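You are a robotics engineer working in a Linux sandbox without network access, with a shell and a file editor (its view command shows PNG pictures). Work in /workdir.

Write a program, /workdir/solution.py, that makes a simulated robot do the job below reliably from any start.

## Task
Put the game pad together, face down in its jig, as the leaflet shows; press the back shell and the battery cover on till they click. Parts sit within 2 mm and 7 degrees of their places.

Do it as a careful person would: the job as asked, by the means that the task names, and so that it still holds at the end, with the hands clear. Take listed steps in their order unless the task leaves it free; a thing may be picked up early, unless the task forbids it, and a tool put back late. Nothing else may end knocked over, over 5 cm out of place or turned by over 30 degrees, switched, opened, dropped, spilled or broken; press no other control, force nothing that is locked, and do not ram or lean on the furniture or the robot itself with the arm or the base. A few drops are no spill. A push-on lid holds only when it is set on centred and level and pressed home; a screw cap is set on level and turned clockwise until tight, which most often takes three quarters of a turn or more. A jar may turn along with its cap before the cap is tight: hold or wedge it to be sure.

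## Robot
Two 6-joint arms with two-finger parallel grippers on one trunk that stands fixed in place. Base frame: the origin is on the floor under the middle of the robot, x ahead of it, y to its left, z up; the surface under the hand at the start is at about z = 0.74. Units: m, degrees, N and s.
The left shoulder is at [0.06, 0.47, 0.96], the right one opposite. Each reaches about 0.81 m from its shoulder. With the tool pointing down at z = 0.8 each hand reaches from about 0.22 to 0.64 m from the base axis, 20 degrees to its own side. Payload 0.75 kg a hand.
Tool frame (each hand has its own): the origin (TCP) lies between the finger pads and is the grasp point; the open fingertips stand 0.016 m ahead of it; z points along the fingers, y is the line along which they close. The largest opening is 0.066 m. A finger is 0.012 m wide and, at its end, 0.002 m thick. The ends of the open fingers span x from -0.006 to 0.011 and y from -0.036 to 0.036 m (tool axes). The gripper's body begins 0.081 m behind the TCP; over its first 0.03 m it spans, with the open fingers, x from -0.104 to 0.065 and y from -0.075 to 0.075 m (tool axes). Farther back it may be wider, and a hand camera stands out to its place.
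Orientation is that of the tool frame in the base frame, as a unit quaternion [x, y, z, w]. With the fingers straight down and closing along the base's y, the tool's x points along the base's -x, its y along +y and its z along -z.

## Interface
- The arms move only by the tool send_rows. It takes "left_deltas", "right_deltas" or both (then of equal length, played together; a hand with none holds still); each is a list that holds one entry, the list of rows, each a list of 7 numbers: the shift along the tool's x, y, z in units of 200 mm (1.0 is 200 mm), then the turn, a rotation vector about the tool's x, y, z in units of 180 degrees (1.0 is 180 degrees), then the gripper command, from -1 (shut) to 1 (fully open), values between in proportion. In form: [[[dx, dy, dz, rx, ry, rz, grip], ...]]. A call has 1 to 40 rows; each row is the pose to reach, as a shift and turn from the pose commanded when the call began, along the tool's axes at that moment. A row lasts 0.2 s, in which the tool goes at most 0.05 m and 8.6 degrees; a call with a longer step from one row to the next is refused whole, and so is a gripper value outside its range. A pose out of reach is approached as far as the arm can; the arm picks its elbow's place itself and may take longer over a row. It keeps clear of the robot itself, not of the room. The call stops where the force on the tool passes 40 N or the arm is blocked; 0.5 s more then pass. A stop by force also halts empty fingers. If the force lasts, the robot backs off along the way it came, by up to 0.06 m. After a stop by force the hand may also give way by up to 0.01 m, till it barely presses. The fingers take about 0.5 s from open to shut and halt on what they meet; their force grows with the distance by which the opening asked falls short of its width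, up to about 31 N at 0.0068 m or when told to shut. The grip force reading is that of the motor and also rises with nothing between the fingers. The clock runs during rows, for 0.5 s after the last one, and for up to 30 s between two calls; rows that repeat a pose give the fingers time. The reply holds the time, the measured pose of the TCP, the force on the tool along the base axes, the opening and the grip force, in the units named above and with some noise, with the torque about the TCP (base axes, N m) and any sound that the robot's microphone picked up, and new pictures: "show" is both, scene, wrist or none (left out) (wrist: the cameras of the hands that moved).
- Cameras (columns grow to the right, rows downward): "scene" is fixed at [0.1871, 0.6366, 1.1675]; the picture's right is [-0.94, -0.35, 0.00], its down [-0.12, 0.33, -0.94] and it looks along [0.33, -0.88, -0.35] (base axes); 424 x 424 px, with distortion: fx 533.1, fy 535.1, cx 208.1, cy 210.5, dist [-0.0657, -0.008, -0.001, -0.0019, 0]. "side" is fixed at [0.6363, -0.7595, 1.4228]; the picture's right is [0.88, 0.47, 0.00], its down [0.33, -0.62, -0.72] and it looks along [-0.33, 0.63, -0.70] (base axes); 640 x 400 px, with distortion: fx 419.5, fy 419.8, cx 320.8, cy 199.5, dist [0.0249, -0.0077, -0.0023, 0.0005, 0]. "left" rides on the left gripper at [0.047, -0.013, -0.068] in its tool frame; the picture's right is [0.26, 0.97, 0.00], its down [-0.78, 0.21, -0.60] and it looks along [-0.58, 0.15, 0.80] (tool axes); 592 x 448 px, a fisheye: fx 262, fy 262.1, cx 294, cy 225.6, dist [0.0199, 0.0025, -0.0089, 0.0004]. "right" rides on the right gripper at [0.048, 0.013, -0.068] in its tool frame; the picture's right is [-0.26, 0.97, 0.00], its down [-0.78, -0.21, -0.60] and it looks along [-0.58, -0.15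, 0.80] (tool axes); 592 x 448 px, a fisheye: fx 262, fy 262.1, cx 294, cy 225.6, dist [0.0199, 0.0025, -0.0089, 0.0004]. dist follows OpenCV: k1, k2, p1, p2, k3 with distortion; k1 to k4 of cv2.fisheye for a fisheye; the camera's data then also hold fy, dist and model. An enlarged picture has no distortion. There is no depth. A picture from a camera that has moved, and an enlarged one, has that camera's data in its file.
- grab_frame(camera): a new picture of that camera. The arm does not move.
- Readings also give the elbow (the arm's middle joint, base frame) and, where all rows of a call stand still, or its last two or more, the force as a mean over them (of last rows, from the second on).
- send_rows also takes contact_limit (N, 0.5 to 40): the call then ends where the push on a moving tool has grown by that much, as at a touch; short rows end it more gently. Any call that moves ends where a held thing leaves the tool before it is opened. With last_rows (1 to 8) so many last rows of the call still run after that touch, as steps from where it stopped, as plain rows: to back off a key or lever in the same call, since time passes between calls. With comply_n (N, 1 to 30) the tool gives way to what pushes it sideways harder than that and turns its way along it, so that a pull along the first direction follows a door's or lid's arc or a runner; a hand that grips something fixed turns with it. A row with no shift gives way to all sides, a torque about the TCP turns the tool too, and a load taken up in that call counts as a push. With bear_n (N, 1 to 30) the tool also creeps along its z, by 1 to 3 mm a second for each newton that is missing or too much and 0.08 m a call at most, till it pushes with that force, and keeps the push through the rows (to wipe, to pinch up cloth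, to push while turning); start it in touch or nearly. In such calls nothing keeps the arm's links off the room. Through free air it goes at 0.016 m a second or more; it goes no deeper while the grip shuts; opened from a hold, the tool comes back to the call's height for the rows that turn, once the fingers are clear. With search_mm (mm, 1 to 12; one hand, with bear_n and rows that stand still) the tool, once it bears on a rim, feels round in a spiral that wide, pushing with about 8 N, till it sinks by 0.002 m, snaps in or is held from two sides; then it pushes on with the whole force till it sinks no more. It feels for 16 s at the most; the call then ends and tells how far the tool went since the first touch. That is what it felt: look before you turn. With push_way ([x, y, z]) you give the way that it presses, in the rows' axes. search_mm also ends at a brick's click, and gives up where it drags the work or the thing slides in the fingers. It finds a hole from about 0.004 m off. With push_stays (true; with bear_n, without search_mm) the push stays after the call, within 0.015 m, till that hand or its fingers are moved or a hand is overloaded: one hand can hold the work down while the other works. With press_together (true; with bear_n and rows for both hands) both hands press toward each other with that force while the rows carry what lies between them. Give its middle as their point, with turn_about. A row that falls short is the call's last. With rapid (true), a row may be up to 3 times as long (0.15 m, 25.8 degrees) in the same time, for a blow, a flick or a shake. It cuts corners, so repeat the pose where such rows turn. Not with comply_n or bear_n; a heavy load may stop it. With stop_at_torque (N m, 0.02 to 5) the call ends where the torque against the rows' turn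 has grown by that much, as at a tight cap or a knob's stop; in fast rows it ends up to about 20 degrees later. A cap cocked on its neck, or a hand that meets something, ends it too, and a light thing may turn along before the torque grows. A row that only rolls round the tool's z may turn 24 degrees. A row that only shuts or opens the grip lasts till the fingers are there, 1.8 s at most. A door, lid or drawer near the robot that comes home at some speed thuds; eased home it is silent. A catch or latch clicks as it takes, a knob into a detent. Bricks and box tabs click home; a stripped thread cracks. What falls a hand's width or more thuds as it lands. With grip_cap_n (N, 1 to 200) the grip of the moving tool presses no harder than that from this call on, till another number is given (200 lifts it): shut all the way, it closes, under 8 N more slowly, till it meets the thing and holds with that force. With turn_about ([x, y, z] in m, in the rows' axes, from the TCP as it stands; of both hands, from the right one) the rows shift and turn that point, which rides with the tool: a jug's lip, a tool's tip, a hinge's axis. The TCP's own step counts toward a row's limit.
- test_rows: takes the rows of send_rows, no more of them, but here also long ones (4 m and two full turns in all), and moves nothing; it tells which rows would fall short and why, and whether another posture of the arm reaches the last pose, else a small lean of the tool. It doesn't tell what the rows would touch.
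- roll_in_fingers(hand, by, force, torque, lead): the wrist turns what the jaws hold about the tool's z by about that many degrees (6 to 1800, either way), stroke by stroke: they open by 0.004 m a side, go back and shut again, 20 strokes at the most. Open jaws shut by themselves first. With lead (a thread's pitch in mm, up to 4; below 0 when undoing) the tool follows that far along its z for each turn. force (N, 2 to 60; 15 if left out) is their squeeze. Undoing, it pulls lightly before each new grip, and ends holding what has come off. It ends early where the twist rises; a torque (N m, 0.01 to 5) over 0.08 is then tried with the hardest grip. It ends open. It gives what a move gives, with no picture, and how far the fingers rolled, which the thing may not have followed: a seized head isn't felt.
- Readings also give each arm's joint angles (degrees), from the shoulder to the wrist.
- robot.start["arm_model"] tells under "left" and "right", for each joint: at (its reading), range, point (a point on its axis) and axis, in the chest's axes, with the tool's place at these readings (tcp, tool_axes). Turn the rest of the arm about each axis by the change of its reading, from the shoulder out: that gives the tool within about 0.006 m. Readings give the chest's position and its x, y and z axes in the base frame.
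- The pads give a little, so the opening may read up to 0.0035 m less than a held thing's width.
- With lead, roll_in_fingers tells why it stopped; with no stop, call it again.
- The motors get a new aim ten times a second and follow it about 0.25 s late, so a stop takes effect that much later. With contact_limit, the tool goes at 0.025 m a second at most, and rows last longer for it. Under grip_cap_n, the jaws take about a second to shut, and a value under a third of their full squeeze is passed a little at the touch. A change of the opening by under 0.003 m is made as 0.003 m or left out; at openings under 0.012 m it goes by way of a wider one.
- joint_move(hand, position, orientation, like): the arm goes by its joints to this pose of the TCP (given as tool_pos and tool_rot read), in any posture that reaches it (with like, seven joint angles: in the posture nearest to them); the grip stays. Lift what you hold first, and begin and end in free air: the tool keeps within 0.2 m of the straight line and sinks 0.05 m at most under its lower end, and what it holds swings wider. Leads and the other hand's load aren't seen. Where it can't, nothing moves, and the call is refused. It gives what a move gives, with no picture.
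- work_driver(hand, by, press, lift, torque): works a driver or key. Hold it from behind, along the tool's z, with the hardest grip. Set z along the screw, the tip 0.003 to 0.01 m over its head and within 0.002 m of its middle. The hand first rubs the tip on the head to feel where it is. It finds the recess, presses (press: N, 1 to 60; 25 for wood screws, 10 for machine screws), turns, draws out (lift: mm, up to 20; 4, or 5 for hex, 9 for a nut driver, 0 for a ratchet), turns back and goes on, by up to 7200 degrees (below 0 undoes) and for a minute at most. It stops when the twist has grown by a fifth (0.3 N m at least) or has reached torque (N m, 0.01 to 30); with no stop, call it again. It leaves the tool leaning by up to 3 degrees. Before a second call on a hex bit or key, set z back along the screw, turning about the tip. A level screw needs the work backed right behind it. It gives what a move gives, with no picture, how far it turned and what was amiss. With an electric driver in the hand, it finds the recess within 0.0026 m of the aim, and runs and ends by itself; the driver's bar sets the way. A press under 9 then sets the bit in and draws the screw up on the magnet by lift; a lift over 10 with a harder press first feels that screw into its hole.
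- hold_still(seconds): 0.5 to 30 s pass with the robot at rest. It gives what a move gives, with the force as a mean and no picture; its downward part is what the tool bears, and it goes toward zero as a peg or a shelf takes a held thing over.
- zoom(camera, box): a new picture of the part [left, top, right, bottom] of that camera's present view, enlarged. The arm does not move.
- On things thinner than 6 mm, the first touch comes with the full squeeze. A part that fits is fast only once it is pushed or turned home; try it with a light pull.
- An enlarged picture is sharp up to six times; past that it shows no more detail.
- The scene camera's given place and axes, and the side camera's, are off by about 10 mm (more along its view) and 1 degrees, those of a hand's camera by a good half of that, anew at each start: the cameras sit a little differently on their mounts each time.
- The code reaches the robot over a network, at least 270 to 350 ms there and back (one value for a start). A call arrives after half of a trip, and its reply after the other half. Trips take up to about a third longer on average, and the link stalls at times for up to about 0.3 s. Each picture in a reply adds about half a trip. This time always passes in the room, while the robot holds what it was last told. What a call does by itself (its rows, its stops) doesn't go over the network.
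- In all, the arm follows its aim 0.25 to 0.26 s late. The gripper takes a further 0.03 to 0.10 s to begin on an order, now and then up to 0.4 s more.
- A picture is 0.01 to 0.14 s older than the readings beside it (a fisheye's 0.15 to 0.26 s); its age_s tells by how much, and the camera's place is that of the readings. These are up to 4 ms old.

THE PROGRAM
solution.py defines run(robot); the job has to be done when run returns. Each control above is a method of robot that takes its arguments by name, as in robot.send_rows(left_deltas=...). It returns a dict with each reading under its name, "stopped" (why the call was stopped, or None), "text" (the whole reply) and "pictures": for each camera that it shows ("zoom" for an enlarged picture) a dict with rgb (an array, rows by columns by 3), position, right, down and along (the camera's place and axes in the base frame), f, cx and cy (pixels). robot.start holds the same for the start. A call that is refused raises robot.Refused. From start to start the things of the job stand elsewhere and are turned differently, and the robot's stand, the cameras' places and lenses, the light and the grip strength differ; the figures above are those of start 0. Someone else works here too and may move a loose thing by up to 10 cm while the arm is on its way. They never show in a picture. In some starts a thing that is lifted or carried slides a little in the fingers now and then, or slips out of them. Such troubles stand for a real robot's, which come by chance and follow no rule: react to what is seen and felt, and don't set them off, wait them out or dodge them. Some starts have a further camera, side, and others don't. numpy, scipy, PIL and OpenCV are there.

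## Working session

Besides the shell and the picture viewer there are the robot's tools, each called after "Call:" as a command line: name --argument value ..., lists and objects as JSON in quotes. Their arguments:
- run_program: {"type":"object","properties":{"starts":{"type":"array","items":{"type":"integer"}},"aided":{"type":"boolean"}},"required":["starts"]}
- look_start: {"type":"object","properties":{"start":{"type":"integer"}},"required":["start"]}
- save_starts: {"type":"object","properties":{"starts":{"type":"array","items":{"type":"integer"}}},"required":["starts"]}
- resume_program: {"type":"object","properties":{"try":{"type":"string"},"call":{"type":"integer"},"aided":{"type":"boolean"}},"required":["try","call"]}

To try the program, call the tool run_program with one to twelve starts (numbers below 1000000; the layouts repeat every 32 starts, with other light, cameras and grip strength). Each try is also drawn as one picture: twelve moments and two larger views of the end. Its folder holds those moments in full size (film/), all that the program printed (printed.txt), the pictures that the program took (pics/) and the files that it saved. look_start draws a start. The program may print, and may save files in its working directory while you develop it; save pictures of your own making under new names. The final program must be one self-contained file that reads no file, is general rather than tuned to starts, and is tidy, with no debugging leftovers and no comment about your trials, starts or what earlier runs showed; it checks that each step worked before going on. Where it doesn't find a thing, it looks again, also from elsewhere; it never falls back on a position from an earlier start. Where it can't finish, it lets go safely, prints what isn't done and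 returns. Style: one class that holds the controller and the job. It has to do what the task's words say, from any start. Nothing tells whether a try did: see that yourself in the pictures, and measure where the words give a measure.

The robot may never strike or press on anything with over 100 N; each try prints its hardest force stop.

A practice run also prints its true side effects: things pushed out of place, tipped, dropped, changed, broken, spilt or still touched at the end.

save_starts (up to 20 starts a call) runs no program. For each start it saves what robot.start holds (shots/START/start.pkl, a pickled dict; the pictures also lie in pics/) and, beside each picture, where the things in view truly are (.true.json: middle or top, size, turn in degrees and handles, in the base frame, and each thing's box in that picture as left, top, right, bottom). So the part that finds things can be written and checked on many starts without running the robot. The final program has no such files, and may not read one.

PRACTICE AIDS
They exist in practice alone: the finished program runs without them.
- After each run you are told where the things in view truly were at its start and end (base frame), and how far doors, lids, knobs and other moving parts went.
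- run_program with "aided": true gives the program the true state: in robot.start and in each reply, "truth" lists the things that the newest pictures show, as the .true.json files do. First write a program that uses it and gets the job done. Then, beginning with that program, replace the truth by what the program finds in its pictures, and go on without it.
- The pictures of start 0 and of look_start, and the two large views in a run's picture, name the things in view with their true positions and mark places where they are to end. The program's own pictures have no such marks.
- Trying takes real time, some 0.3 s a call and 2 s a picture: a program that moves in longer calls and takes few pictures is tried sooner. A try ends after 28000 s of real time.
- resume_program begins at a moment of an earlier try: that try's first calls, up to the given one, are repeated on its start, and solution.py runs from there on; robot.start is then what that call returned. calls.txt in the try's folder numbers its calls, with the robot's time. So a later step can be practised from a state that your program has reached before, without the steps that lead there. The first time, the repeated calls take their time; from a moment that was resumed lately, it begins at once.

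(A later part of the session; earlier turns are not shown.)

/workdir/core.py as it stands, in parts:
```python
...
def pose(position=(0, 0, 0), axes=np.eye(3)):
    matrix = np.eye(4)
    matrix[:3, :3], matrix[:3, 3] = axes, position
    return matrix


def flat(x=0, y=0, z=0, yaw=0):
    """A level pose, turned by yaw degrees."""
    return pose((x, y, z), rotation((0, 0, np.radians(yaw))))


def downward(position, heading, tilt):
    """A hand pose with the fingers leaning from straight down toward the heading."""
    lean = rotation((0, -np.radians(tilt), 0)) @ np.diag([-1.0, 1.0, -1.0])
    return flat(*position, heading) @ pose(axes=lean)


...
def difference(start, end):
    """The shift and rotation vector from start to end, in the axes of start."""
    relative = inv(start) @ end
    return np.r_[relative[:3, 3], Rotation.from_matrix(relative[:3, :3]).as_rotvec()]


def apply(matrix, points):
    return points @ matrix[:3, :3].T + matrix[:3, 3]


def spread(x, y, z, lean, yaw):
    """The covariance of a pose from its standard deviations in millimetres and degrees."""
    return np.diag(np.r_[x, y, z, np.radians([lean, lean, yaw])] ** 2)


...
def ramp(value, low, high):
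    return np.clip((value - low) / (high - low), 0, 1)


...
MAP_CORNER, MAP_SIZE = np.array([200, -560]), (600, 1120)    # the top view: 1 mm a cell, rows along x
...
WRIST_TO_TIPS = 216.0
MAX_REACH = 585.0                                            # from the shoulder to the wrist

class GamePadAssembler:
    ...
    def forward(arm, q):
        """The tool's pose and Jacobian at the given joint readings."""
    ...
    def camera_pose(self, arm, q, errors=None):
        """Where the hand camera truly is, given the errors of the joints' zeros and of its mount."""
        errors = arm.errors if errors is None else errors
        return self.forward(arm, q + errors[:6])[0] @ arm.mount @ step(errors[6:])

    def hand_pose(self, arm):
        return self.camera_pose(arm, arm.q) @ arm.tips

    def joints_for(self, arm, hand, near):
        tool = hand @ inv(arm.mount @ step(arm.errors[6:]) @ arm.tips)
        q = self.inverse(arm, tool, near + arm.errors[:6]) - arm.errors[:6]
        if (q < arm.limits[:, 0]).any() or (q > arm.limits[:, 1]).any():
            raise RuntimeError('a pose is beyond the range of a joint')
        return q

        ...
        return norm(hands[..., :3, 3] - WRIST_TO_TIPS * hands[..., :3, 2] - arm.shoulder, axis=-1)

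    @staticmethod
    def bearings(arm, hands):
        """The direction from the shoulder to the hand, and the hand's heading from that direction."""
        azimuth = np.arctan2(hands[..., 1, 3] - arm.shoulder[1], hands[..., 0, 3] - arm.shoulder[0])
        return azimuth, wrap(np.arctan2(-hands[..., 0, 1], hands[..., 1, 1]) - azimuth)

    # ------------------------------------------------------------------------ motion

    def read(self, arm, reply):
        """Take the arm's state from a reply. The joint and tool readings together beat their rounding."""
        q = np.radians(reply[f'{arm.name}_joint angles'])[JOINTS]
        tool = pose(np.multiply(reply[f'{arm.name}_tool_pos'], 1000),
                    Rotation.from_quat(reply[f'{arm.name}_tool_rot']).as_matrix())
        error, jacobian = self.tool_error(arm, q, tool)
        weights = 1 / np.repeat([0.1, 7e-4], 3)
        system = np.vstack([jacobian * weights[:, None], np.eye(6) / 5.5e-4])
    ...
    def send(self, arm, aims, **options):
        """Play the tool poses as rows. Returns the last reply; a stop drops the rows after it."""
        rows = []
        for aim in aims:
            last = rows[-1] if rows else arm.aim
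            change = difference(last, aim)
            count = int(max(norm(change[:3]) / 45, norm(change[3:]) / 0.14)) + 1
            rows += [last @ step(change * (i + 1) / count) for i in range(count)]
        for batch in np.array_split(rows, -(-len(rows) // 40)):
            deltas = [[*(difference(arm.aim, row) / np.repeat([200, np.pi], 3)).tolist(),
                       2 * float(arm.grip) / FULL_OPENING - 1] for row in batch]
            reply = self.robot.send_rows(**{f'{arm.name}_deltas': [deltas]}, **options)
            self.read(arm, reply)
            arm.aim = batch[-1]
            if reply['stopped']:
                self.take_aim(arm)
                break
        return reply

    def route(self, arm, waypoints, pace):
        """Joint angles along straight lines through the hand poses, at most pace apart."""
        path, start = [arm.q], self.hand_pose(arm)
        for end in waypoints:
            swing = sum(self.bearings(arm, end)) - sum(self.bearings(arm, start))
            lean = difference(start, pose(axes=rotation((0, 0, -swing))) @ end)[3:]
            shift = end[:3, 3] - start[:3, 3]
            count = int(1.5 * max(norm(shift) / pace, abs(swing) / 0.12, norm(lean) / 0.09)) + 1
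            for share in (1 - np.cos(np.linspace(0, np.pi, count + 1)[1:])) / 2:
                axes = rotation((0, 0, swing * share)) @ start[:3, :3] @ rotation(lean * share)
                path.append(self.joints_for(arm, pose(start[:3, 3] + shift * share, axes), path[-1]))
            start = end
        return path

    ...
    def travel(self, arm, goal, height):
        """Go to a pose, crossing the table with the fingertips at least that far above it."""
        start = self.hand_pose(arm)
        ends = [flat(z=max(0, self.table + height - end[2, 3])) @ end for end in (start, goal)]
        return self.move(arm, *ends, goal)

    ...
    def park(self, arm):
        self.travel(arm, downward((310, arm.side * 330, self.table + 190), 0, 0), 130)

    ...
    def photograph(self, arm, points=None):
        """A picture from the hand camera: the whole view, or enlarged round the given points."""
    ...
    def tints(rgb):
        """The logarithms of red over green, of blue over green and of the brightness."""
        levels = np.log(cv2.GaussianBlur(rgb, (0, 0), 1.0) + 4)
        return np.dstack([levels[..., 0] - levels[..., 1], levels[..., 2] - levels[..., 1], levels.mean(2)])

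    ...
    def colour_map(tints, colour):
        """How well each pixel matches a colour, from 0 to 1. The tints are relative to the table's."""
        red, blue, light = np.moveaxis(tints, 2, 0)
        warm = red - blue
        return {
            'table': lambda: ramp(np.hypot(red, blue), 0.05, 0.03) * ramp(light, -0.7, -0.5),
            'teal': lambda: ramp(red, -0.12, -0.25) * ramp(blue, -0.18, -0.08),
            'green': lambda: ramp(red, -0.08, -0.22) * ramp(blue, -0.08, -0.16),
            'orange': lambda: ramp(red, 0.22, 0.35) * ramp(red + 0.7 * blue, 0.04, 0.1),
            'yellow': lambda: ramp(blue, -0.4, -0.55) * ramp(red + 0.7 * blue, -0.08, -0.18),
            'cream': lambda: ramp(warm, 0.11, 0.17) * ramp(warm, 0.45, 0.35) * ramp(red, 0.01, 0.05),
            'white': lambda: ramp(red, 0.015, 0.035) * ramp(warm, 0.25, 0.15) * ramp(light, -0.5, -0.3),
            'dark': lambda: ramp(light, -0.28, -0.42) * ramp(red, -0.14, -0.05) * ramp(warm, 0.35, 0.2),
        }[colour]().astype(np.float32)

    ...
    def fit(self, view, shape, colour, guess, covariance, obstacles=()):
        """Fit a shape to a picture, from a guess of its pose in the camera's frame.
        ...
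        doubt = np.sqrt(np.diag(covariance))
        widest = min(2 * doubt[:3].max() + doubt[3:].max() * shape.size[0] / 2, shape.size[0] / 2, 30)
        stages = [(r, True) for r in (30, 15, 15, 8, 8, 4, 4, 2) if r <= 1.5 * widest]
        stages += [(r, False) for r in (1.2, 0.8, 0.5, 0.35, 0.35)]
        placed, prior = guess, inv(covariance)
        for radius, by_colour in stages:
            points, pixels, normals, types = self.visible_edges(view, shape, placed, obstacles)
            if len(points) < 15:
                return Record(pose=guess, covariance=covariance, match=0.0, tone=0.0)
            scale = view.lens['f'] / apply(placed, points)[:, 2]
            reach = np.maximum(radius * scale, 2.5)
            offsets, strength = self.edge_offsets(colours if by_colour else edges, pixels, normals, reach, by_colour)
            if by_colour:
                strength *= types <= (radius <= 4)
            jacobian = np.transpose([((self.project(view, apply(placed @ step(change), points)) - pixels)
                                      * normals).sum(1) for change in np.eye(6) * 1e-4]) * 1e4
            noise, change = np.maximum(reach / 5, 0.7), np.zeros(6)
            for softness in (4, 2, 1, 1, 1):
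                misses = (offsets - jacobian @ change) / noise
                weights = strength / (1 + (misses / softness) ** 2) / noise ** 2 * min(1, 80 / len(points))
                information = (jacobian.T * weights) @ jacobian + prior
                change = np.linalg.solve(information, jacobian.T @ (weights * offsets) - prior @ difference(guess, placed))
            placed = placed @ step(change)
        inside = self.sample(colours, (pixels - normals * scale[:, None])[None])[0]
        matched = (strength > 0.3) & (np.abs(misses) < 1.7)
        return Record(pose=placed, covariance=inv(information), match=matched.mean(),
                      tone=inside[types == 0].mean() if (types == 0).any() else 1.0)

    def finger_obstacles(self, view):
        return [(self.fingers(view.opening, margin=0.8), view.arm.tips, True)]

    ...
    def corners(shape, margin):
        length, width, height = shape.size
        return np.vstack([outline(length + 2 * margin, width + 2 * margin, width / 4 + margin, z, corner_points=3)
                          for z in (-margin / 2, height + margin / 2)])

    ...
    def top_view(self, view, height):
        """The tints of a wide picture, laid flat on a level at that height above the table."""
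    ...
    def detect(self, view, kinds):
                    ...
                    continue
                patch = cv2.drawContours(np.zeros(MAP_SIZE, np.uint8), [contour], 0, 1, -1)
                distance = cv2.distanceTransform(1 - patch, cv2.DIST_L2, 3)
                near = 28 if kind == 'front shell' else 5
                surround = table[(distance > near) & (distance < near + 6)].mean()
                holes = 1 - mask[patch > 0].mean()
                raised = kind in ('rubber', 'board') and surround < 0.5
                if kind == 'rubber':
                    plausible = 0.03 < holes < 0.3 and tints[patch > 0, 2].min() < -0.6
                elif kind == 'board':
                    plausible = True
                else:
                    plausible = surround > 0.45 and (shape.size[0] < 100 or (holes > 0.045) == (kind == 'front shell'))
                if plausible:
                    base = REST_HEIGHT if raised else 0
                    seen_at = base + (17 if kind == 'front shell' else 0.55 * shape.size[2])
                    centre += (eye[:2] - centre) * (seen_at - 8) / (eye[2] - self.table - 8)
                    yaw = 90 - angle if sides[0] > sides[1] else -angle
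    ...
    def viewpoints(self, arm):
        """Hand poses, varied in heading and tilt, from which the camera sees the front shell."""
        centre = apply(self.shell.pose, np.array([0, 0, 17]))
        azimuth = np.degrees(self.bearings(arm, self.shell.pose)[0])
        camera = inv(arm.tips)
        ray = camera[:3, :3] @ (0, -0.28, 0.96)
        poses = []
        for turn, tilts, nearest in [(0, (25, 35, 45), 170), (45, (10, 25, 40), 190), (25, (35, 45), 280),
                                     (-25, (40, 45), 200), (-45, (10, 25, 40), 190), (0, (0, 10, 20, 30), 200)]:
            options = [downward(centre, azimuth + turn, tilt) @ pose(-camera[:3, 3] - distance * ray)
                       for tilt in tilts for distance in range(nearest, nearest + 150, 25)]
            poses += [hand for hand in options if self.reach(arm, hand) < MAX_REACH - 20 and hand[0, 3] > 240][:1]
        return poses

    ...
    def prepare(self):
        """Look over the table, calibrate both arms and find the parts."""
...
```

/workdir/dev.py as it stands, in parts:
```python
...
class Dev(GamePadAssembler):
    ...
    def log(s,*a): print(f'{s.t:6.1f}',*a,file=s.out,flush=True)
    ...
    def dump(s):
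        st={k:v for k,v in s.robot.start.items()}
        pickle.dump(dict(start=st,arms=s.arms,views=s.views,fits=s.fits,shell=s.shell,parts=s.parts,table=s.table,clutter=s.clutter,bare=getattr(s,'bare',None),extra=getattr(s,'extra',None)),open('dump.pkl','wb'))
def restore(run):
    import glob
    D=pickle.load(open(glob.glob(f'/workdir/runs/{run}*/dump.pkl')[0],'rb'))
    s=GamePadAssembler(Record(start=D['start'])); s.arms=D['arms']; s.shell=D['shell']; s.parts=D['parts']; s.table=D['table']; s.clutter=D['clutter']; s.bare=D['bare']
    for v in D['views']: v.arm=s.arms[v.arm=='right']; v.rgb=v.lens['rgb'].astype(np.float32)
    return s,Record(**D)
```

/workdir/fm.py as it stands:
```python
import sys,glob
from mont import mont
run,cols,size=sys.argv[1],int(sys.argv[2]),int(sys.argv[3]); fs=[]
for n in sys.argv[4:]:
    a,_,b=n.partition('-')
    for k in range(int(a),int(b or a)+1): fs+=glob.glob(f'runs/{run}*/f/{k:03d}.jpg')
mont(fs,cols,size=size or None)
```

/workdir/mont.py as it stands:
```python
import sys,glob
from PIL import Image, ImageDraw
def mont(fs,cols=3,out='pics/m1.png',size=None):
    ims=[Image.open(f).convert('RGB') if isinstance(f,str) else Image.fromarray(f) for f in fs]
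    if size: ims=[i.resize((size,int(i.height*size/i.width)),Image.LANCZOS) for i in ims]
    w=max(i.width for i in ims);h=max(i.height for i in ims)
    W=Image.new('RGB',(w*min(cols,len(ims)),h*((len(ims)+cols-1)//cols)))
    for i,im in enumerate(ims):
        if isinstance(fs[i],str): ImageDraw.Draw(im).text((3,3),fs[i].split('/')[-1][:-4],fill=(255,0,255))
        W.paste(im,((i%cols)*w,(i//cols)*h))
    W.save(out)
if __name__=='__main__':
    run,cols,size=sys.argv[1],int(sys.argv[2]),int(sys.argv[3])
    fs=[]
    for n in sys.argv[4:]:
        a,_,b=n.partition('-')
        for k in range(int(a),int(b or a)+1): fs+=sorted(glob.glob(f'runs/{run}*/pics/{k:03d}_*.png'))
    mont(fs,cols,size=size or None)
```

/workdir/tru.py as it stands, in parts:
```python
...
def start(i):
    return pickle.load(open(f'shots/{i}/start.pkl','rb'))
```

View /workdir/pics/m1.png

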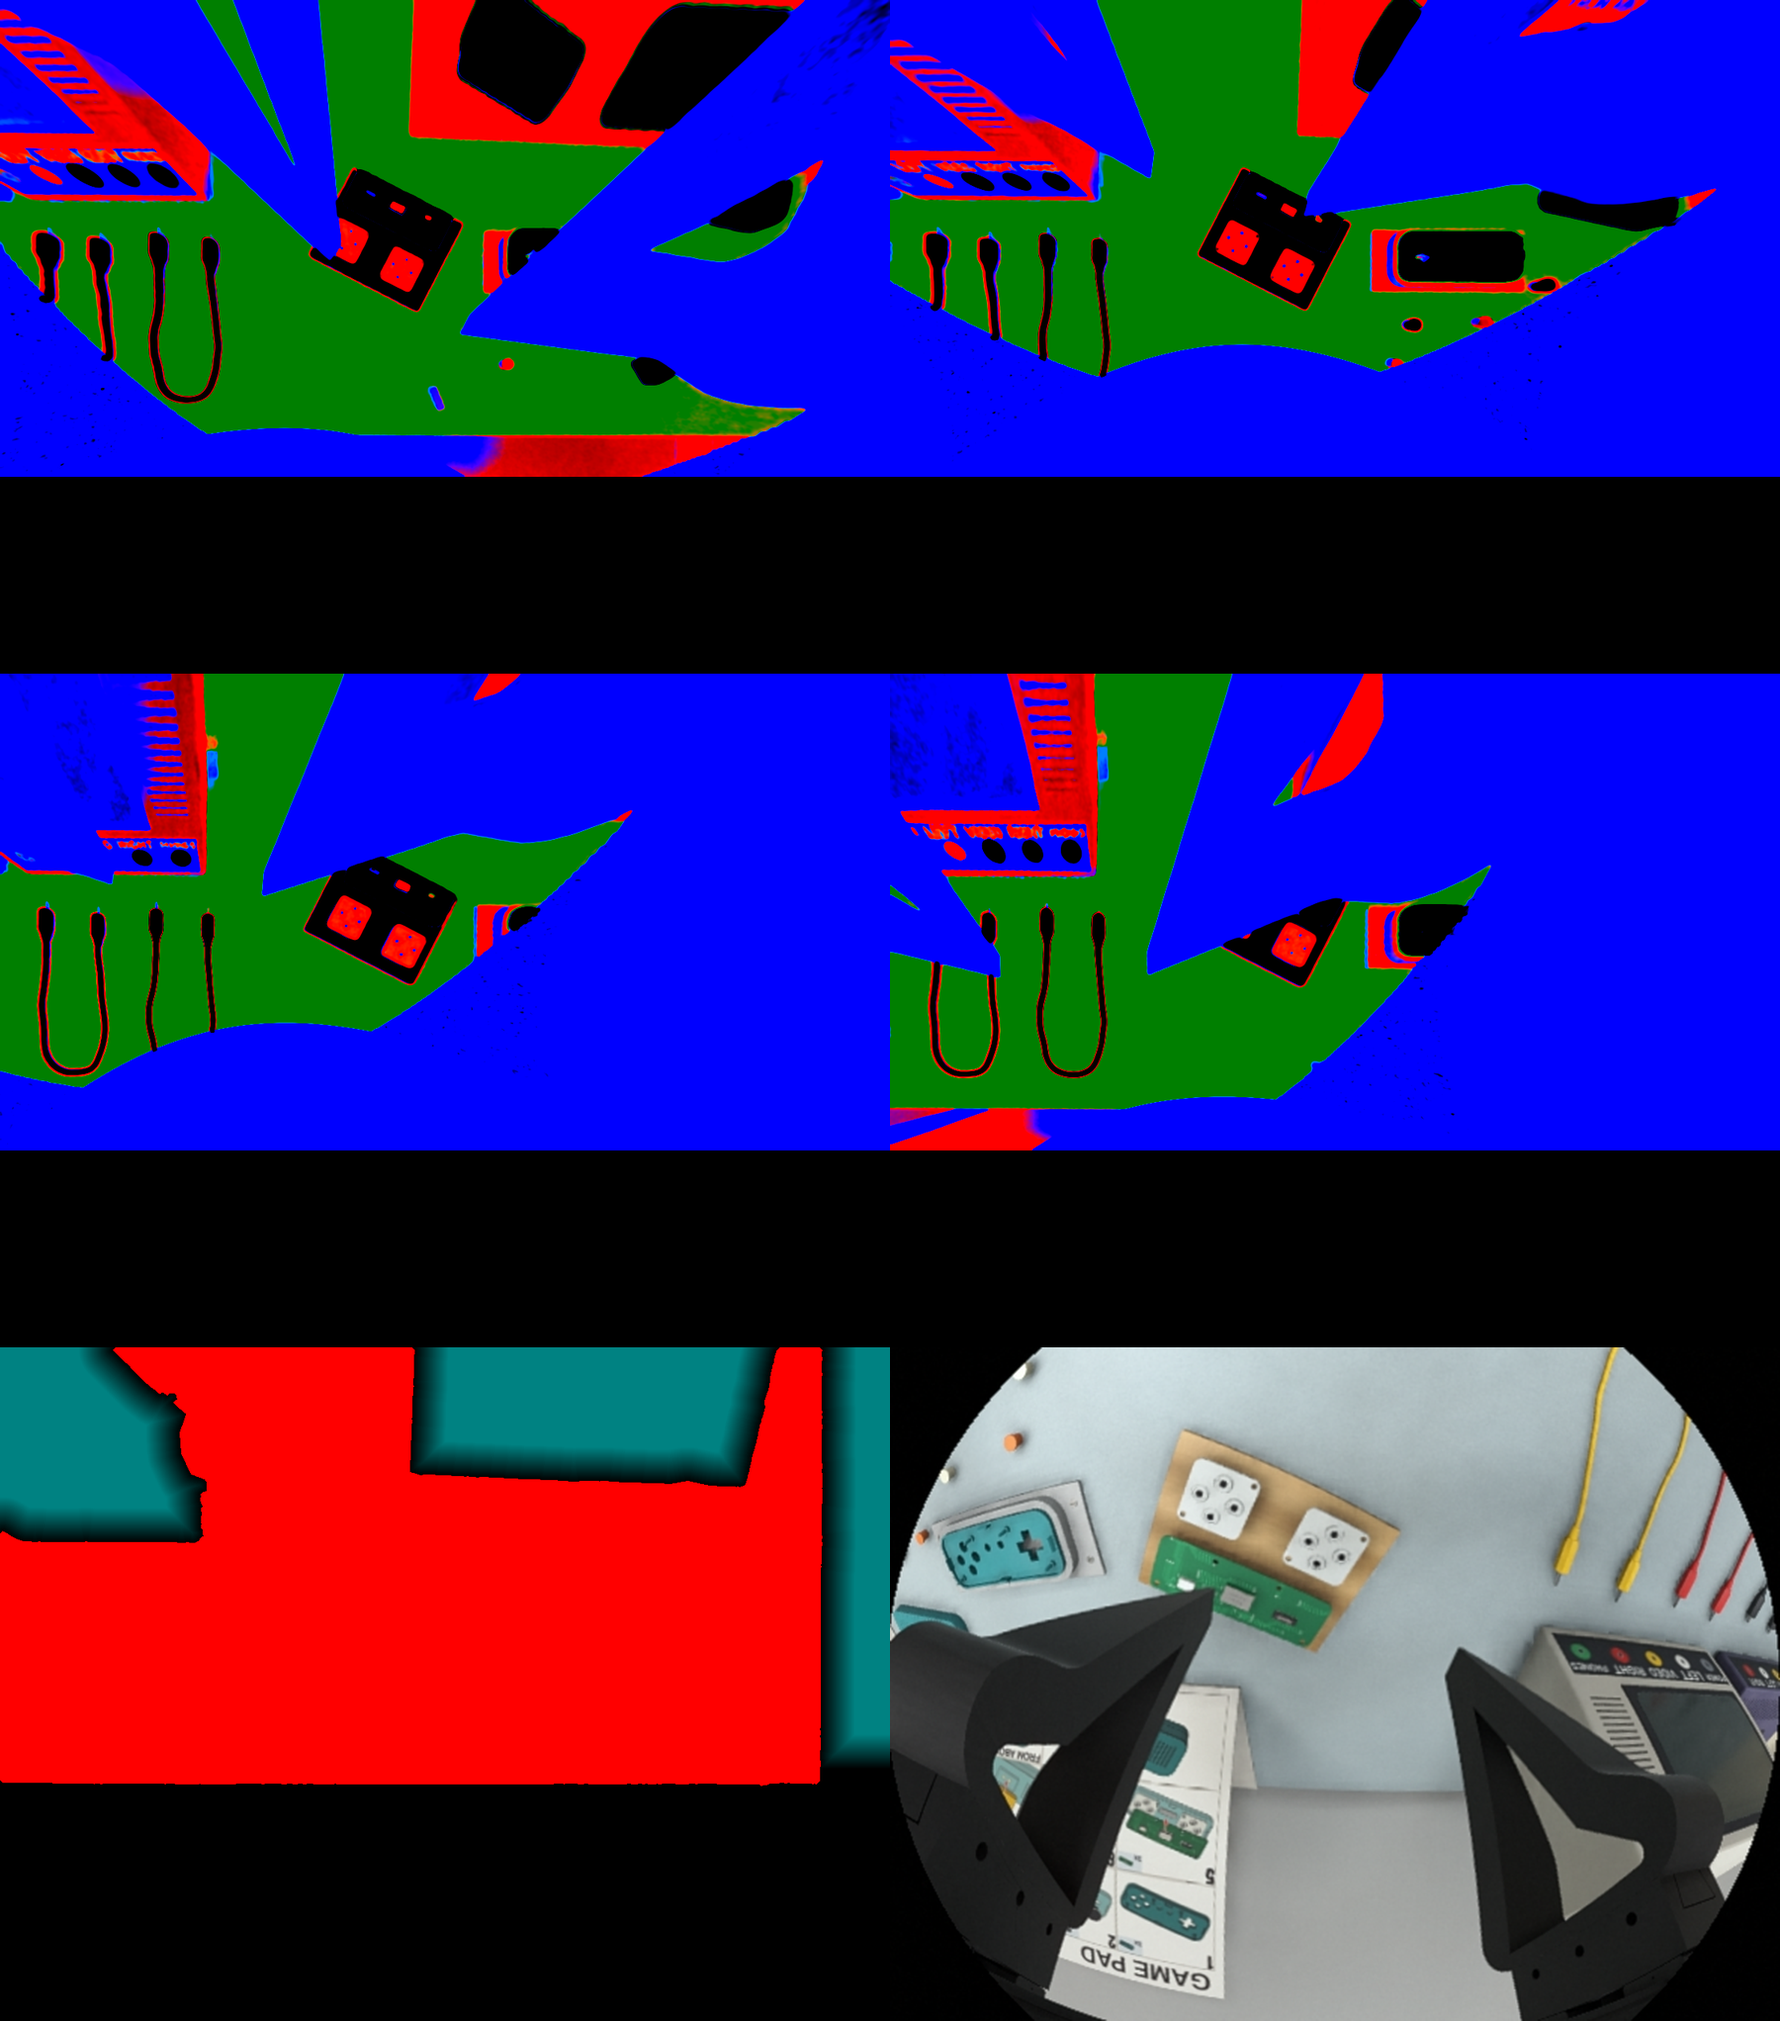

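```bash
cd /workdir; cat > t1.py <<'E'
from dev import *
from mont import mont
s,D=restore('013')
ims=[]
for v in D.views[:4]:
    t=s.top_view(v,8); m=ndimage.binary_opening(s.colour_map(t,'white')>.5,iterations=2)
    ims.append(cv2.resize(np.dstack([m*255,s.colour_map(t,'white')*255,s.colour_map(t,'dark')*255]).astype(np.uint8)[200:380,560:760],None,fx=2,fy=2,interpolation=0))
    for c in cv2.findContours(m.astype(np.uint8), cv2.RETR_EXTERNAL, cv2.CHAIN_APPROX_NONE)[0]:
        r=cv2.minAreaRect(c)
        if 30<min(r[1])<60: 
            patch = cv2.drawContours(np.zeros(MAP_SIZE, np.uint8), [c], 0, 1, -1)
            print(v.n,np.array(r[0]),np.array(r[1]),1-m[patch>0].mean(),t[patch>0,2].min())
mont(ims,4)
E
python3 t1.py
```

```text
0 [681.7 295.6] [42.04 46.06] 0.008236101578586119 -0.70124596
0 [613.6 260.8] [44.72 45.62] 0.013540621865596791 -0.7722051
0 [494.59 270.17] [35.63 81.24] 0.0 -0.3995918
0 [359.99  26.2 ] [ 52.89 366.22] 0.0 -0.39971513
1 [248.84 584.53] [ 37.81 161.6 ] 0.0 -0.39981318
1 [682.41 294.13] [44.33 45.33] 0.02378490175801451 -0.9451207
1 [613.2 258.6] [44.72 45.62] 0.025201612903225756 -1.0039303
2 [679.88 292.07] [45.1  45.87] 0.016898608349900646 -0.77788895
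2 [502.5 276.5] [65. 33.] 0.0 -0.39985234
2 [611.  256.5] [45.17 45.62] 0.018774703557312256 -0.76916754
3 [545.59 514.39] [ 59.1  188.67] 0.0 -0.3993665
3 [610.6 258.3] [45.17 47.4 ] 0.016569200779727122 -0.6528689
3 [1020.5   26.5] [ 53. 197.] 0.0 -0.39888754
```

```bash
cd /workdir; python3 - <<'E'
import re
s=open('core.py').read()
s=s.replace("""                    plausible = 0.03 < holes < 0.3 and tints[patch > 0, 2].min() < -0.6
""","""                    plausible = holes > 0 and np.median(tints[patch > 0, 2]) - tints[patch > 0, 2].min() > 0.5
""")
s=s.replace("""                path.append(self.joints_for(arm, pose(start[:3, 3] + shift * share, axes), path[-1]))
""","""                q = self.joints_for(arm, pose(start[:3, 3] + shift * share, axes), path[-1])
                path += list(np.linspace(path[-1], q, int(np.abs(q - path[-1]).max() / 0.2) + 2)[1:])
""")
s=s.replace("""            arm.aim = batch[-1]
            if reply['stopped']:
""","""            arm.aim = batch[-1]
            astray = difference(self.forward(arm, arm.q)[0], arm.aim)
            if reply['stopped'] or norm(astray[:3]) > 60 or norm(astray[3:]) > 0.25:
""")
s=s.replace("""if self.reach(arm, hand) < MAX_REACH - 20 and hand[0, 3] > 240][:1]""","""if self.strain(arm, hand) < 8 and hand[0, 3] > 240][:1]""")
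s=s.replace("""    # ------------------------------------------------------------------------ motion
""","""    def strain(self, arm, hands):
        \"\"\"How awkward the hand poses are for the arm; infinite where it must not go.\"\"\"
        reach, turn = self.reach(arm, hands), np.degrees(self.bearings(arm, hands)[1])
        tilt = np.arccos(np.clip(-hands[..., 2, 2], -1, 1))
        offset = hands[..., :3, 3] - arm.shoulder
        out = norm(offset[..., :2], axis=-1) - WRIST_TO_TIPS * np.sin(tilt)
        up = offset[..., 2] + WRIST_TO_TIPS * np.cos(tilt)
        forearm = np.arccos(np.clip(np.hypot(out, up) / ARM_LENGTH, 0, 1)) - np.arctan2(up, out)
        bend = np.degrees(np.pi / 2 - tilt - forearm)
        cost = ((reach - 520).clip(0) / 20) ** 2 + (turn / 80) ** 2 + ((25 - bend).clip(0) / 10) ** 2
        return np.where((reach < MAX_REACH) & (np.abs(turn) < 135) & (bend > 10), cost, np.inf)

    # ------------------------------------------------------------------------ motion
""")
s=s.replace("MAX_REACH = 585.0 ","ARM_LENGTH = 606.0\nMAX_REACH = 585.0 ")
s=s.replace("""        return Record(pose=placed, covariance=inv(information), match=matched.mean(),
""","""        return Record(pose=placed, covariance=inv(information), match=matched.mean(), support=(2 * matched - 1).sum(),
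""").replace("covariance=covariance, match=0.0, tone=0.0)","covariance=covariance, match=0.0, support=-np.inf, tone=0.0)")
s=s.replace("""'cream': lambda: ramp(warm, 0.11, 0.17) * ramp(warm, 0.45, 0.35) * ramp(red, 0.01, 0.05),""",
"""'cream': lambda: ramp(warm + 0.4 * light.clip(0), 0.11, 0.17) * ramp(warm, 0.45, 0.35) * ramp(red, 0, 0.04),""")
open('core.py','w').write(s)
E
cat > solution.py <<'E'
import sys
sys.path.insert(0,'/workdir')
from dev import *
def run(robot):
    s=Dev(robot); s.extra=[]
    try:
        s.prepare()
        for p in s.parts: s.log(p.kind,p.pose[:3,3],p.doubt)
        done=set()
        for p in s.parts:
            if p.kind in done: continue
            done.add(p.kind); c=apply(p.pose,np.array([0,0,p.shape.size[2]]))
            arm=min(s.arms,key=lambda a:norm(c-a.shoulder)); 
            for a in s.arms:
                if a is not arm and abs(s.hand_pose(a)[1,3])<300: s.park(a)
            az=np.degrees(s.bearings(arm,p.pose)[0]); first=True
            for turn,tilt,up in [(0,10,45),(0,10,10),(60,30,25),(-60,30,25),(-60,0,25),(70,0,25),(0,35,15)]:
                up+=30*(p.shape.size[0]>100)
                h=downward(c+[0,0,up],az+turn,tilt)
                if not np.isfinite(s.strain(arm,h)): continue
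                body=apply(h,np.array([(x,y,-97) for x in (-104,65) for y in (-75,75)]))
                ij=np.clip(body[:,:2]-MAP_CORNER,0,np.array(MAP_SIZE)-1).astype(int)
                if (s.clutter[ij[:,0],ij[:,1]]>body[:,2]-s.table+15).any(): continue
                s.travel(arm,h,50)
                v=s.photograph(arm,apply(p.pose,s.corners(p.shape,8 if first else 3))); cam=s.camera_pose(arm,v.q)
                yaws={'direction key':range(0,90,15),'rubber':(0,90),'board':(0,180)}.get(p.kind,[0]) if first else [0]
                r=max((s.fit(v,p.shape,p.colour,inv(cam)@p.pose@flat(yaw=y),spread(3,3,1,.4,6) if first else spread(1,1,.7,.3,1),s.finger_obstacles(v)) for y in yaws),key=lambda r:r.support)
                q=cam@r.pose; s.extra.append((p.kind,v.n,r.pose,cam))
                if first: p.pose=flat(q[0,3],q[1,3],p.pose[2,3],np.degrees(np.arctan2(q[1,0],q[0,0])))
                first=False
    finally: s.dump()
E
```

```text
(no output)
```

Call:
run_program --starts '[0,2]'

```text
start 0: the program ran to its end; ended at 368 s after 139 calls; force stops 0; side effects: none; picture: runs/014_start0/film.png
truly, at the start (base frame, m): orange pad button middle [0.443, -0.268, 0.746], turned 130.0 degrees; cream pad button middle [0.396, -0.19, 0.746], turned 77.0 degrees; cream pad button middle [0.342, -0.079, 0.746], turned -178.0 degrees; orange pad button middle [0.392, -0.101, 0.746], turned 5.0 degrees; direction key middle [0.445, -0.337, 0.746], turned -120.0 degrees; start key strip middle [0.298, 0.009, 0.745], turned 23.0 degrees; contact rubber middle [0.492, 0.122, 0.756], turned -117.0 degrees; contact rubber middle [0.457, 0.054, 0.756], turned -117.0 degrees; pad circuit board middle [0.529, 0.06, 0.758], turned -117.0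 degrees; battery pack middle [0.362, -0.416, 0.744], turned 24.0 degrees; back shell middle [0.558, -0.349, 0.749], turned 78.0 degrees; battery cover middle [0.345, -0.277, 0.746], turned -60.0 degrees; front shell middle [0.475, -0.15, 0.759], turned -90.0 degrees; ribbed rest middle [0.502, 0.074, 0.747], turned -117.0 degrees; alcohol bottle middle [0.375, -0.532, 0.783], turned -80.0 degrees; polish bottle middle [0.3, -0.532, 0.776], turned -95.0 degrees
truly, at the end (base frame, m): orange pad button middle [0.443, -0.268, 0.746], turned 130.0 degrees; cream pad button middle [0.396, -0.19, 0.746], turned 77.0 degrees; cream pad button middle [0.342, -0.079, 0.746], turned -178.0 degrees; orange pad button middle [0.392, -0.101, 0.746], turned 5.0 degrees; direction key middle [0.445, -0.337, 0.746], turned -120.0 degrees; start key strip middle [0.298, 0.009, 0.745], turned 23.0 degrees; contact rubber middle [0.492, 0.122, 0.756], turned -117.0 degrees; contact rubber middle [0.457, 0.054, 0.756], turned -117.0 degrees; pad circuit board middle [0.529, 0.06, 0.758], turned -117.0 degrees; battery pack middle [0.362, -0.416, 0.744], turned 24.0 degrees; back shell middle [0.505, -0.357, 0.749], turned 80.0 degrees; battery cover middle [0.345, -0.277, 0.746], turned -60.0 degrees; contact spray can middle [0.535, -0.53, 0.792], turned -105.0 degrees; yellow lead middle [0.372, 0.331, 0.743]; swab tube middle [0.455, -0.531, 0.783], turned -85.0 degrees; front shell middle [0.475, -0.15, 0.759], turned -90.0 degrees

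start 2: the program ran to its end; ended at 402 s after 145 calls; force stops 0; side effects: none; picture: runs/014_start2/film.png
truly, at the start (base frame, m): orange pad button middle [0.359, -0.017, 0.746], turned 171.0 degrees; cream pad button middle [0.395, 0.028, 0.746], turned -18.0 degrees; cream pad button middle [0.289, -0.125, 0.746], turned -164.0 degrees; orange pad button middle [0.397, -0.112, 0.746], turned 178.0 degrees; direction key middle [0.342, -0.08, 0.746], turned 138.0 degrees; start key strip middle [0.602, 0.076, 0.745], turned -114.0 degrees; contact rubber middle [0.468, 0.214, 0.756], turned -84.0 degrees; contact rubber middle [0.477, 0.139, 0.756], turned -84.0 degrees; pad circuit board middle [0.533, 0.183, 0.758], turned -84.0 degrees; battery pack middle [0.363, 0.122, 0.744], turned 73.0 degrees; back shell middle [0.402, -0.248, 0.749], turned 169.0 degrees; battery cover middle [0.587, -0.325, 0.746], turned -16.0 degrees; front shell middle [0.475, -0.05, 0.759], turned -90.0 degrees; alcohol bottle middle [0.375, -0.432, 0.783], turned -80.0 degrees; swab tube middle [0.455, -0.431, 0.783], turned -85.0 degrees; ribbed rest middle [0.503, 0.18, 0.747], turned -84.0 degrees
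truly, at the end (base frame, m): orange pad button middle [0.359, -0.017, 0.746], turned 171.0 degrees; cream pad button middle [0.395, 0.028, 0.746], turned -18.0 degrees; cream pad button middle [0.289, -0.125, 0.746], turned -164.0 degrees; orange pad button middle [0.397, -0.112, 0.746], turned 178.0 degrees; direction key middle [0.342, -0.08, 0.746], turned 138.0 degrees; start key strip middle [0.602, 0.076, 0.745], turned -114.0 degrees; contact rubber middle [0.468, 0.214, 0.756], turned -84.0 degrees; contact rubber middle [0.477, 0.139, 0.756], turned -84.0 degrees; pad circuit board middle [0.533, 0.183, 0.758], turned -84.0 degrees; battery pack middle [0.363, 0.122, 0.744], turned 73.0 degrees; back shell middle [0.402, -0.248, 0.749], turned 169.0 degrees; battery cover middle [0.54, -0.278, 0.746], turned 3.0 degrees; contact spray can middle [0.535, -0.43, 0.792], turned -105.0 degrees; ribbed rest middle [0.503, 0.18, 0.747], turned -84.0 degrees; swab tube middle [0.455, -0.431, 0.783], turned -85.0 degrees; front shell middle [0.475, -0.05, 0.759], turned -90.0 degrees
```

```bash
cd /workdir; for r in 014_start0 014_start2; do grep -v ' mv \| cal ' runs/$r/log.txt | grep -v 'front shell' | cut -c8-100 | awk '{ if ($1 ~ /^fit/) {if ($2!=v) print ""; v=$2; if(!($2 in seen)) printf "%s", $0; else printf " %s",$0 ~ /back/ ? $5 : $4; seen[$2]=1} else print }' | tr -s ' ' | cut -c1-130; done
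```

```text
fit0 v8 fingers m1.00 t1.00 d [-2.57 1.93 6.07] [-0.17 -0.54 0.13] sd [0.06 0.02 0.12]
fit8 v16 fingers m1.00 t0.93 d [-5.87 2.4 0.7 ] [-0.77 -0.33 0.09] sd [0.06 0.02 0.11]cream button [341.28 -79.96 740.77] 0.321787
orange button [ 443.43 -266.82 740.77] 0.40115026493646033
orange button [ 391.62 -102.11 740.77] 0.4869532776873803
cream button [ 395.35 -188.03 740.77] 0.5291051726427529
direction key [ 444.94 -337.31 740.77] 0.5304323132875868
cover [ 344.29 -276.88 740.77] 0.5655696589303436
battery [ 361.13 -414.51 740.77] 0.6015844635964536
start strip [297.82 10.16 740.77] 0.6019923372635154
rubber [490.74 122.34 754.77] 0.6626744697212023
rubber [455.93 55.15 754.77] 0.6914874567091496
board [527.57 60.78 754.77] 1.040360419947674
back shell [ 555.99 -348.92 740.77] 1.4007069148970386
start strip [681.66 291.88 740.77] 2.152291934130216
battery [483.68 362.91 740.77] 2.2627864636406585
battery [470.22 298.51 740.77] 2.3671803985197726

fit16 v24 button m0.91 t1.00 d [0.02 0.18 0.45] [ 0.81 -0.09 4.47] sd [0.03 0.1 0.2 ]
fit17 v25 button m0.78 t1.00 d [0.31 0.31 0.03] [ 0.54 -0.2 0.05] sd [0.03 0.11 0.15]
fit18 v26 button m0.89 t1.00 d [0.07 0.64 0.55] [ 0.27 -0.51 -0.44] sd [0.07 0.04 0.18]
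fit19 v27 button m0.79 t1.00 d [ 0.64 -0.21 -0.78] [ 0.41 0.25 -0.11] sd [0.07 0.05 0.18]
fit20 v28 button m0.87 t1.00 d [-0.42 -1.31 1.74] [ 0.16 -0.14 -0.73] sd [0.05 0.09 0.17]
fit21 v29 button m0.85 t1.00 d [ 0.18 -0.12 1.02] [ 0.21 -0.2 0.14] sd [0.05 0.1 0.13]
fit22 v30 button m0.96 t0.90 d [0.14 0.69 1.24] [ 0. -0.62 0.08] sd [0.07 0.03 0.16]
fit23 v31 button m0.99 t1.00 d [ 1. -0.84 1.52] [ 0.45 0.35 -0.03] sd [0.05 0.05 0.15]
fit24 v32 key m0.61 t1.00 d [-0.68 -1.16 1.93] [ 0.66 1.19 -2.04] sd [0.04 0.09 0.13] m0.93 m0.65 m0.66 m0.65 m0.64
fit30 v33 key m0.93 t1.00 d [ 0.5 -0. 0.7] [0.31 0.01 0.32] sd [0.02 0.07 0.07]
fit31 v34 key m0.95 t1.00 d [0.3 0.55 0.64] [ 0.21 -0.27 0.63] sd [0.05 0.04 0.08]
fit32 v35 key m0.95 t1.00 d [ 0.78 -0.6 0.57] [0.11 0.37 0.58] sd [0.05 0.04 0.08]
fit33 v36 cover m0.92 t1.00 d [ 0.42 -0.28 0.32] [-0.42 -0.02 -0.21] sd [0.03 0.05 0.07]
fit34 v37 cover m0.91 t1.00 d [ 0.04 -0.04 0.15] [-0.49 -0.05 0.01] sd [0.02 0.04 0.05]
fit35 v38 cover m0.88 t1.00 d [0.05 0.93 0.1 ] [ 0.12 -0.06 0. ] sd [0.03 0.02 0.07]
fit36 v39 cover m0.64 t0.97 d [ 0.64 0.85 -0.12] [ 0.56 0.91 -0.03] sd [0.03 0.02 0.09]
fit37 v40 battery m0.99 t0.98 d [ 0.34 -1.3 0.1 ] [ 0.02 -0.08 -0.05] sd [0.05 0.02 0.1 ]
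fit38 v41 battery m0.99 t0.77 d [ 0.44 -0.13 -0.26] [ 0.05 -0.37 0.05] sd [0.05 0.02 0.07]
fit39 v42 battery m1.00 t1.00 d [ 0.21 -0.65 -0.39] [-0.19 0.01 -0.1 ] sd [0.02 0.04 0.06]
fit40 v43 battery m0.66 t1.00 d [ 1.23 2.25 -4.13] [-0.02 0.08 -0.02] sd [0.04 0.03 0.1 ]
fit41 v44 strip m0.78 t1.00 d [-0.44 -1.55 0.22] [-0. 0.14 0.82] sd [0.05 0.09 0.15]
fit42 v45 strip m0.75 t1.00 d [-0.09 0.12 0.4 ] [-0.11 0.03 -0. ] sd [0.04 0.1 0.12]
fit43 v46 strip m0.87 t1.00 d [0.3 0.12 0.48] [-0.11 0.45 -0.1 ] sd [0.15 0.06 0.13]
fit44 v47 strip m0.79 t1.00 d [-0.65 0.05 0.6 ] [-0.12 -0.02 0.22] sd [0.13 0.13 0.16]
fit45 v48 strip m0.80 t1.00 d [-0.49 0. 0.39] [-0.11 -0.13 0.13] sd [0.06 0.07 0.15]
fit46 v49 strip m0.60 t1.00 d [ 1.23 0.78 -1.7 ] [-0.1 -0.58 -0.04] sd [0.1 0.05 0.19]
fit47 v50 rubber m0.84 t1.00 d [ 0.52 0.36 -0.99] [ 0.06 0.05 -0.64] sd [0.04 0.02 0.09] m0.75
fit49 v51 rubber m0.81 t0.98 d [-0.15 -0.17 -0.71] [ 0.03 -0.01 -0.02] sd [0.04 0.01 0.06]
fit50 v52 rubber m0.78 t0.74 d [ 0.89 0.92 -1.52] [0.79 0.67 0.43] sd [0.05 0.06 0.08]
fit51 v53 rubber m0.80 t0.75 d [ 0.15 -1.11 -1.6 ] [-0.71 0.34 -0.28] sd [0.04 0.07 0.08]
fit52 v54 rubber m0.76 t0.98 d [ 0.14 -0.9 -1.11] [ 0.48 -0.2 0.07] sd [0.02 0.03 0.08]
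fit53 v55 rubber m0.74 t0.97 d [-0.27 0.55 -1.36] [-1.2 -0.2 -0.11] sd [0.02 0.03 0.08]
fit54 v56 board m0.92 t1.00 d [ 0.81 -1.29 -1.11] [ 0.73 -0.29 0.36] sd [0.04 0.06 0.15] m0.97
fit56 v57 board m1.00 t1.00 d [ 0.76 -0.49 -1.09] [-0.2 -0.17 -0.18] sd [0.03 0.04 0.09]
fit57 v58 board m1.00 t1.00 d [ 0.61 -0.39 -0.94] [-0.25 0.05 -0.12] sd [0.08 0.08 0.09]
fit58 v59 back shell m0.74 t1.00 d [ 0.84 -2.11 1.28] [-0.32 -0. 0.18] sd [0.07 0.09 0.21
fit59 v60 back shell m0.23 t0.19 d [0.26 0.22 0.01] [ 0. -0.01 -0.61] sd [0.16 0.18 0.34]
fit60 v61 back shell m0.23 t0.15 d [ 0.02 -0.15 -0.01] [-0.04 0.03 0.28] sd [0.24 0.09 0.28
fit61 v62 back shell m0.24 t0.19 d [0.2 0.32 0.06] [-0.02 0.05 -0.63] sd [0.18 0.18 0.28]
fit62 v63 back shell m0.26 t0.18 d [-0.07 0.02 0.04] [-0.02 0.02 -0.18] sd [0.15 0.11 0.34
fit63 v64 back shell m0.23 t0.17 d [ 0.26 -0.07 -0.19] [-0. -0.03 0.12] sd [0.15 0.1 0.34

fit0 v8 fingers m0.99 t1.00 d [-1.24 2.64 8.04] [-0.22 0.56 0.35] sd [0.06 0.02 0.12]
fit8 v16 fingers m1.00 t0.84 d [-2.34 1.89 -1.65] [-0.25 -0.07 -0.21] sd [0.06 0.02 0.1 ]battery [360.87 126.21 740.71] 0.27619113
direction key [343.3 -74.5 740.71] 0.2831711613787295
orange button [ 398.65 -106.88 740.71] 0.4318104763405474
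orange button [360.67 -11.32 740.71] 0.45782552126390086
cream button [394.59 31.15 740.71] 0.5625666799803338
rubber [473.44 145.04 754.71] 0.6128665502562647
rubber [462.64 220.61 754.71] 0.684192113636466
back shell [ 404.81 -242.17 740.71] 0.7874177758793849
board [528.76 189.88 754.71] 0.9720514341429921
cover [ 590.62 -317.94 740.71] 1.4496292105523576
cream button [ 290.41 -116.94 740.71] 1.4881701632160733
start strip [597.87 83.79 740.71] 1.5269254060648993
battery [475.7 468.1 740.71] 2.1841107717878874
battery [470.64 399.41 740.71] 2.3310894441833536

fit16 v24 battery m1.00 t1.00 d [ 0.98 -0.45 -1.11] [-0.01 -0.09 -0.15] sd [0.03 0.05 0.09]
fit17 v25 battery m0.97 t1.00 d [ 0.16 -0.12 -0.98] [-0.34 0.1 -0.06] sd [0.02 0.04 0.06]
fit18 v26 battery m0.97 t0.83 d [-1.33 -0.31 -1.34] [0.22 0.54 0.06] sd [0.03 0.03 0.08]
fit19 v27 battery m0.93 t1.00 d [ 1.87 -0.31 -5.16] [-0.13 0.09 -0.04] sd [0.03 0.02 0.08]
fit20 v28 key m0.65 t1.00 d [ 0.7 -1.22 0.65] [ 1.09 0.11 -3.55] sd [0.06 0.07 0.13] m0.97 m0.99 m0.61 m0.62 m0.58
fit26 v29 key m0.90 t1.00 d [ 0.03 -0.02 -0.13] [ 0.36 0.15 -1.16] sd [0.03 0.06 0.07]
fit27 v30 key m0.94 t1.00 d [ 0.17 0.12 -0.03] [ 0.31 -0.31 -1.46] sd [0.05 0.04 0.08]
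fit28 v31 key m0.95 t1.00 d [-0.12 0.28 -0.33] [-0.11 0.34 -1.51] sd [0.05 0.03 0.08]
fit29 v32 button m0.93 t1.00 d [-0.22 -0.36 0.63] [ 0.47 -0.13 -1.52] sd [0.03 0.09 0.17]
fit30 v33 button m0.83 t1.00 d [-0.06 -0.14 0.5 ] [ 0.18 -0.29 -0.06] sd [0.03 0.1 0.12]
fit31 v34 button m0.90 t1.00 d [0.21 0.75 0.09] [0.33 0.23 0.12] sd [0.11 0.08 0.12]
fit32 v35 button m0.86 t0.94 d [-0.44 0.46 0.26] [ 0.21 -0.36 0.48] sd [0.13 0.07 0.12]
fit33 v36 button m0.95 t0.64 d [-0.31 0.31 0.7 ] [ 0.17 -0.49 0.27] sd [0.06 0.04 0.16]
fit34 v37 button m0.94 t1.00 d [0.12 0.14 0.84] [ 0.24 0.48 -0.29] sd [0.06 0.04 0.16]
fit35 v38 button m0.88 t1.00 d [-0.41 1.67 0.31] [ 0.12 -0.92 1.08] sd [0.1 0.03 0.2 ]
fit36 v39 button m0.81 t1.00 d [ 0.29 -0.03 -0.04] [ 0.34 -0.42 0.26] sd [0.1 0.03 0.14]
fit37 v40 button m0.81 t1.00 d [-0.29 -0.03 -0.31] [ 0.47 -0.76 0.04] sd [0.07 0.13 0.13]
fit38 v41 button m0.83 t1.00 d [ 0.95 -1.09 -0.42] [-0.64 -0.54 -0.03] sd [0.08 0.12 0.13]
fit39 v42 button m0.86 t1.00 d [ 0.94 -0.69 0.1 ] [-0.43 0.18 0.04] sd [0.06 0.06 0.19]
fit40 v43 button m0.86 t1.00 d [-0.83 -0.82 0.22] [ 0.49 -0.36 0.16] sd [0.03 0.08 0.19]
fit41 v44 rubber m0.83 t1.00 d [ 0.79 0.57 -0.56] [ 0.32 -0.34 0.38] sd [0.05 0.03 0.11] m0.72
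fit43 v45 rubber m0.75 t1.00 d [ 0.93 -0.96 -0.33] [ 0.12 -0.68 -0.08] sd [0.04 0.03 0.08]
fit44 v46 rubber m0.77 t0.75 d [-0.39 0.65 -0.79] [-0.28 -0.64 -0.43] sd [0.06 0.04 0.07]
fit45 v47 rubber m0.83 t0.74 d [ 0.44 -1.1 -0.32] [-0.2 -0.11 -0.13] sd [0.02 0.06 0.05]
fit46 v48 rubber m0.68 t0.95 d [ 0.21 -1.12 -0.62] [ 1.19 0.02 -0.02] sd [0.02 0.04 0.08]
fit47 v49 rubber m0.82 t1.00 d [-0.83 0.37 -0.94] [-0.22 0.08 -0.12] sd [0.02 0.02 0.08]
fit48 v50 back shell m0.84 t1.00 d [-0.94 -0.23 0.56] [0.82 0.02 0.06] sd [0.05 0.06 0.15]
fit49 v51 back shell m0.71 t1.00 d [0.07 0.11 0.94] [ 0.72 -0.03 0.03] sd [0.04 0.05 0.13]
fit50 v52 back shell m0.91 t1.00 d [-0.09 -0.26 0.89] [-0.35 -0.09 -0.12] sd [0.05 0.07 0.15
fit51 v53 back shell m0.91 t0.97 d [ 0.07 -0.13 0.57] [ 0.14 -0.24 -0.01] sd [0.06 0.07 0.17
fit52 v54 board m0.97 t1.00 d [-1.15 1.44 -1.12] [-0.67 -0.24 -0.2 ] sd [0.07 0.06 0.14] m0.87
fit54 v55 board m0.96 t1.00 d [-0.13 0.2 -1.12] [-0.72 -0.15 0.02] sd [0.07 0.06 0.12]
fit55 v56 board m0.96 t0.99 d [-0.27 -0.11 -1.16] [-0.88 0.28 0.21] sd [0.04 0.07 0.11]
fit56 v57 board m1.00 t1.00 d [ 1.24 -0. -0.84] [ 0.09 -0.01 0.05] sd [0.05 0.02 0.08]
fit57 v58 board m1.00 t1.00 d [ 0.69 -0.09 -0.9 ] [-0.05 0.03 0.06] sd [0.04 0.03 0.11]
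fit58 v59 board m1.00 t0.99 d [-0.07 -1.23 -0.58] [-0.05 -0.14 0.09] sd [0.04 0.03 0.1 ]
fit59 v60 board m0.95 t1.00 d [-0.91 1.06 -1.25] [-0.99 -0.13 -0.13] sd [0.06 0.1 0.11]
fit60 v61 cover m0.20 t0.00 d [-0.34 0.05 0.32] [ 0.02 -0.07 0.11] sd [0.1 0.05 0.2 ]
fit61 v62 cover m0.21 t0.00 d [-0.33 0.24 0.34] [-0.06 -0.02 0.21] sd [0.09 0.09 0.12]
fit62 v63 cover m0.18 t0.00 d [-0.05 0.2 0.45] [ 0.03 -0. -0.13] sd [0.05 0.05 0.13]
fit63 v64 cover m0.20 t0.00 d [-0.03 -0.04 0.3 ] [ 0.02 0.02 -0.34] sd [0.04 0.06 0.12]
fit64 v65 strip m0.77 t1.00 d [ 2.7 -2.44 0.17] [-0.11 0.08 0.17] sd [0.03 0.13 0.08]
```

```bash
cd /workdir; python3 fm.py 014_start0 4 480 17 21 30 31 35 36 39 40 42 43 49 50 57 58 46 22
```

```text
(no output)
```

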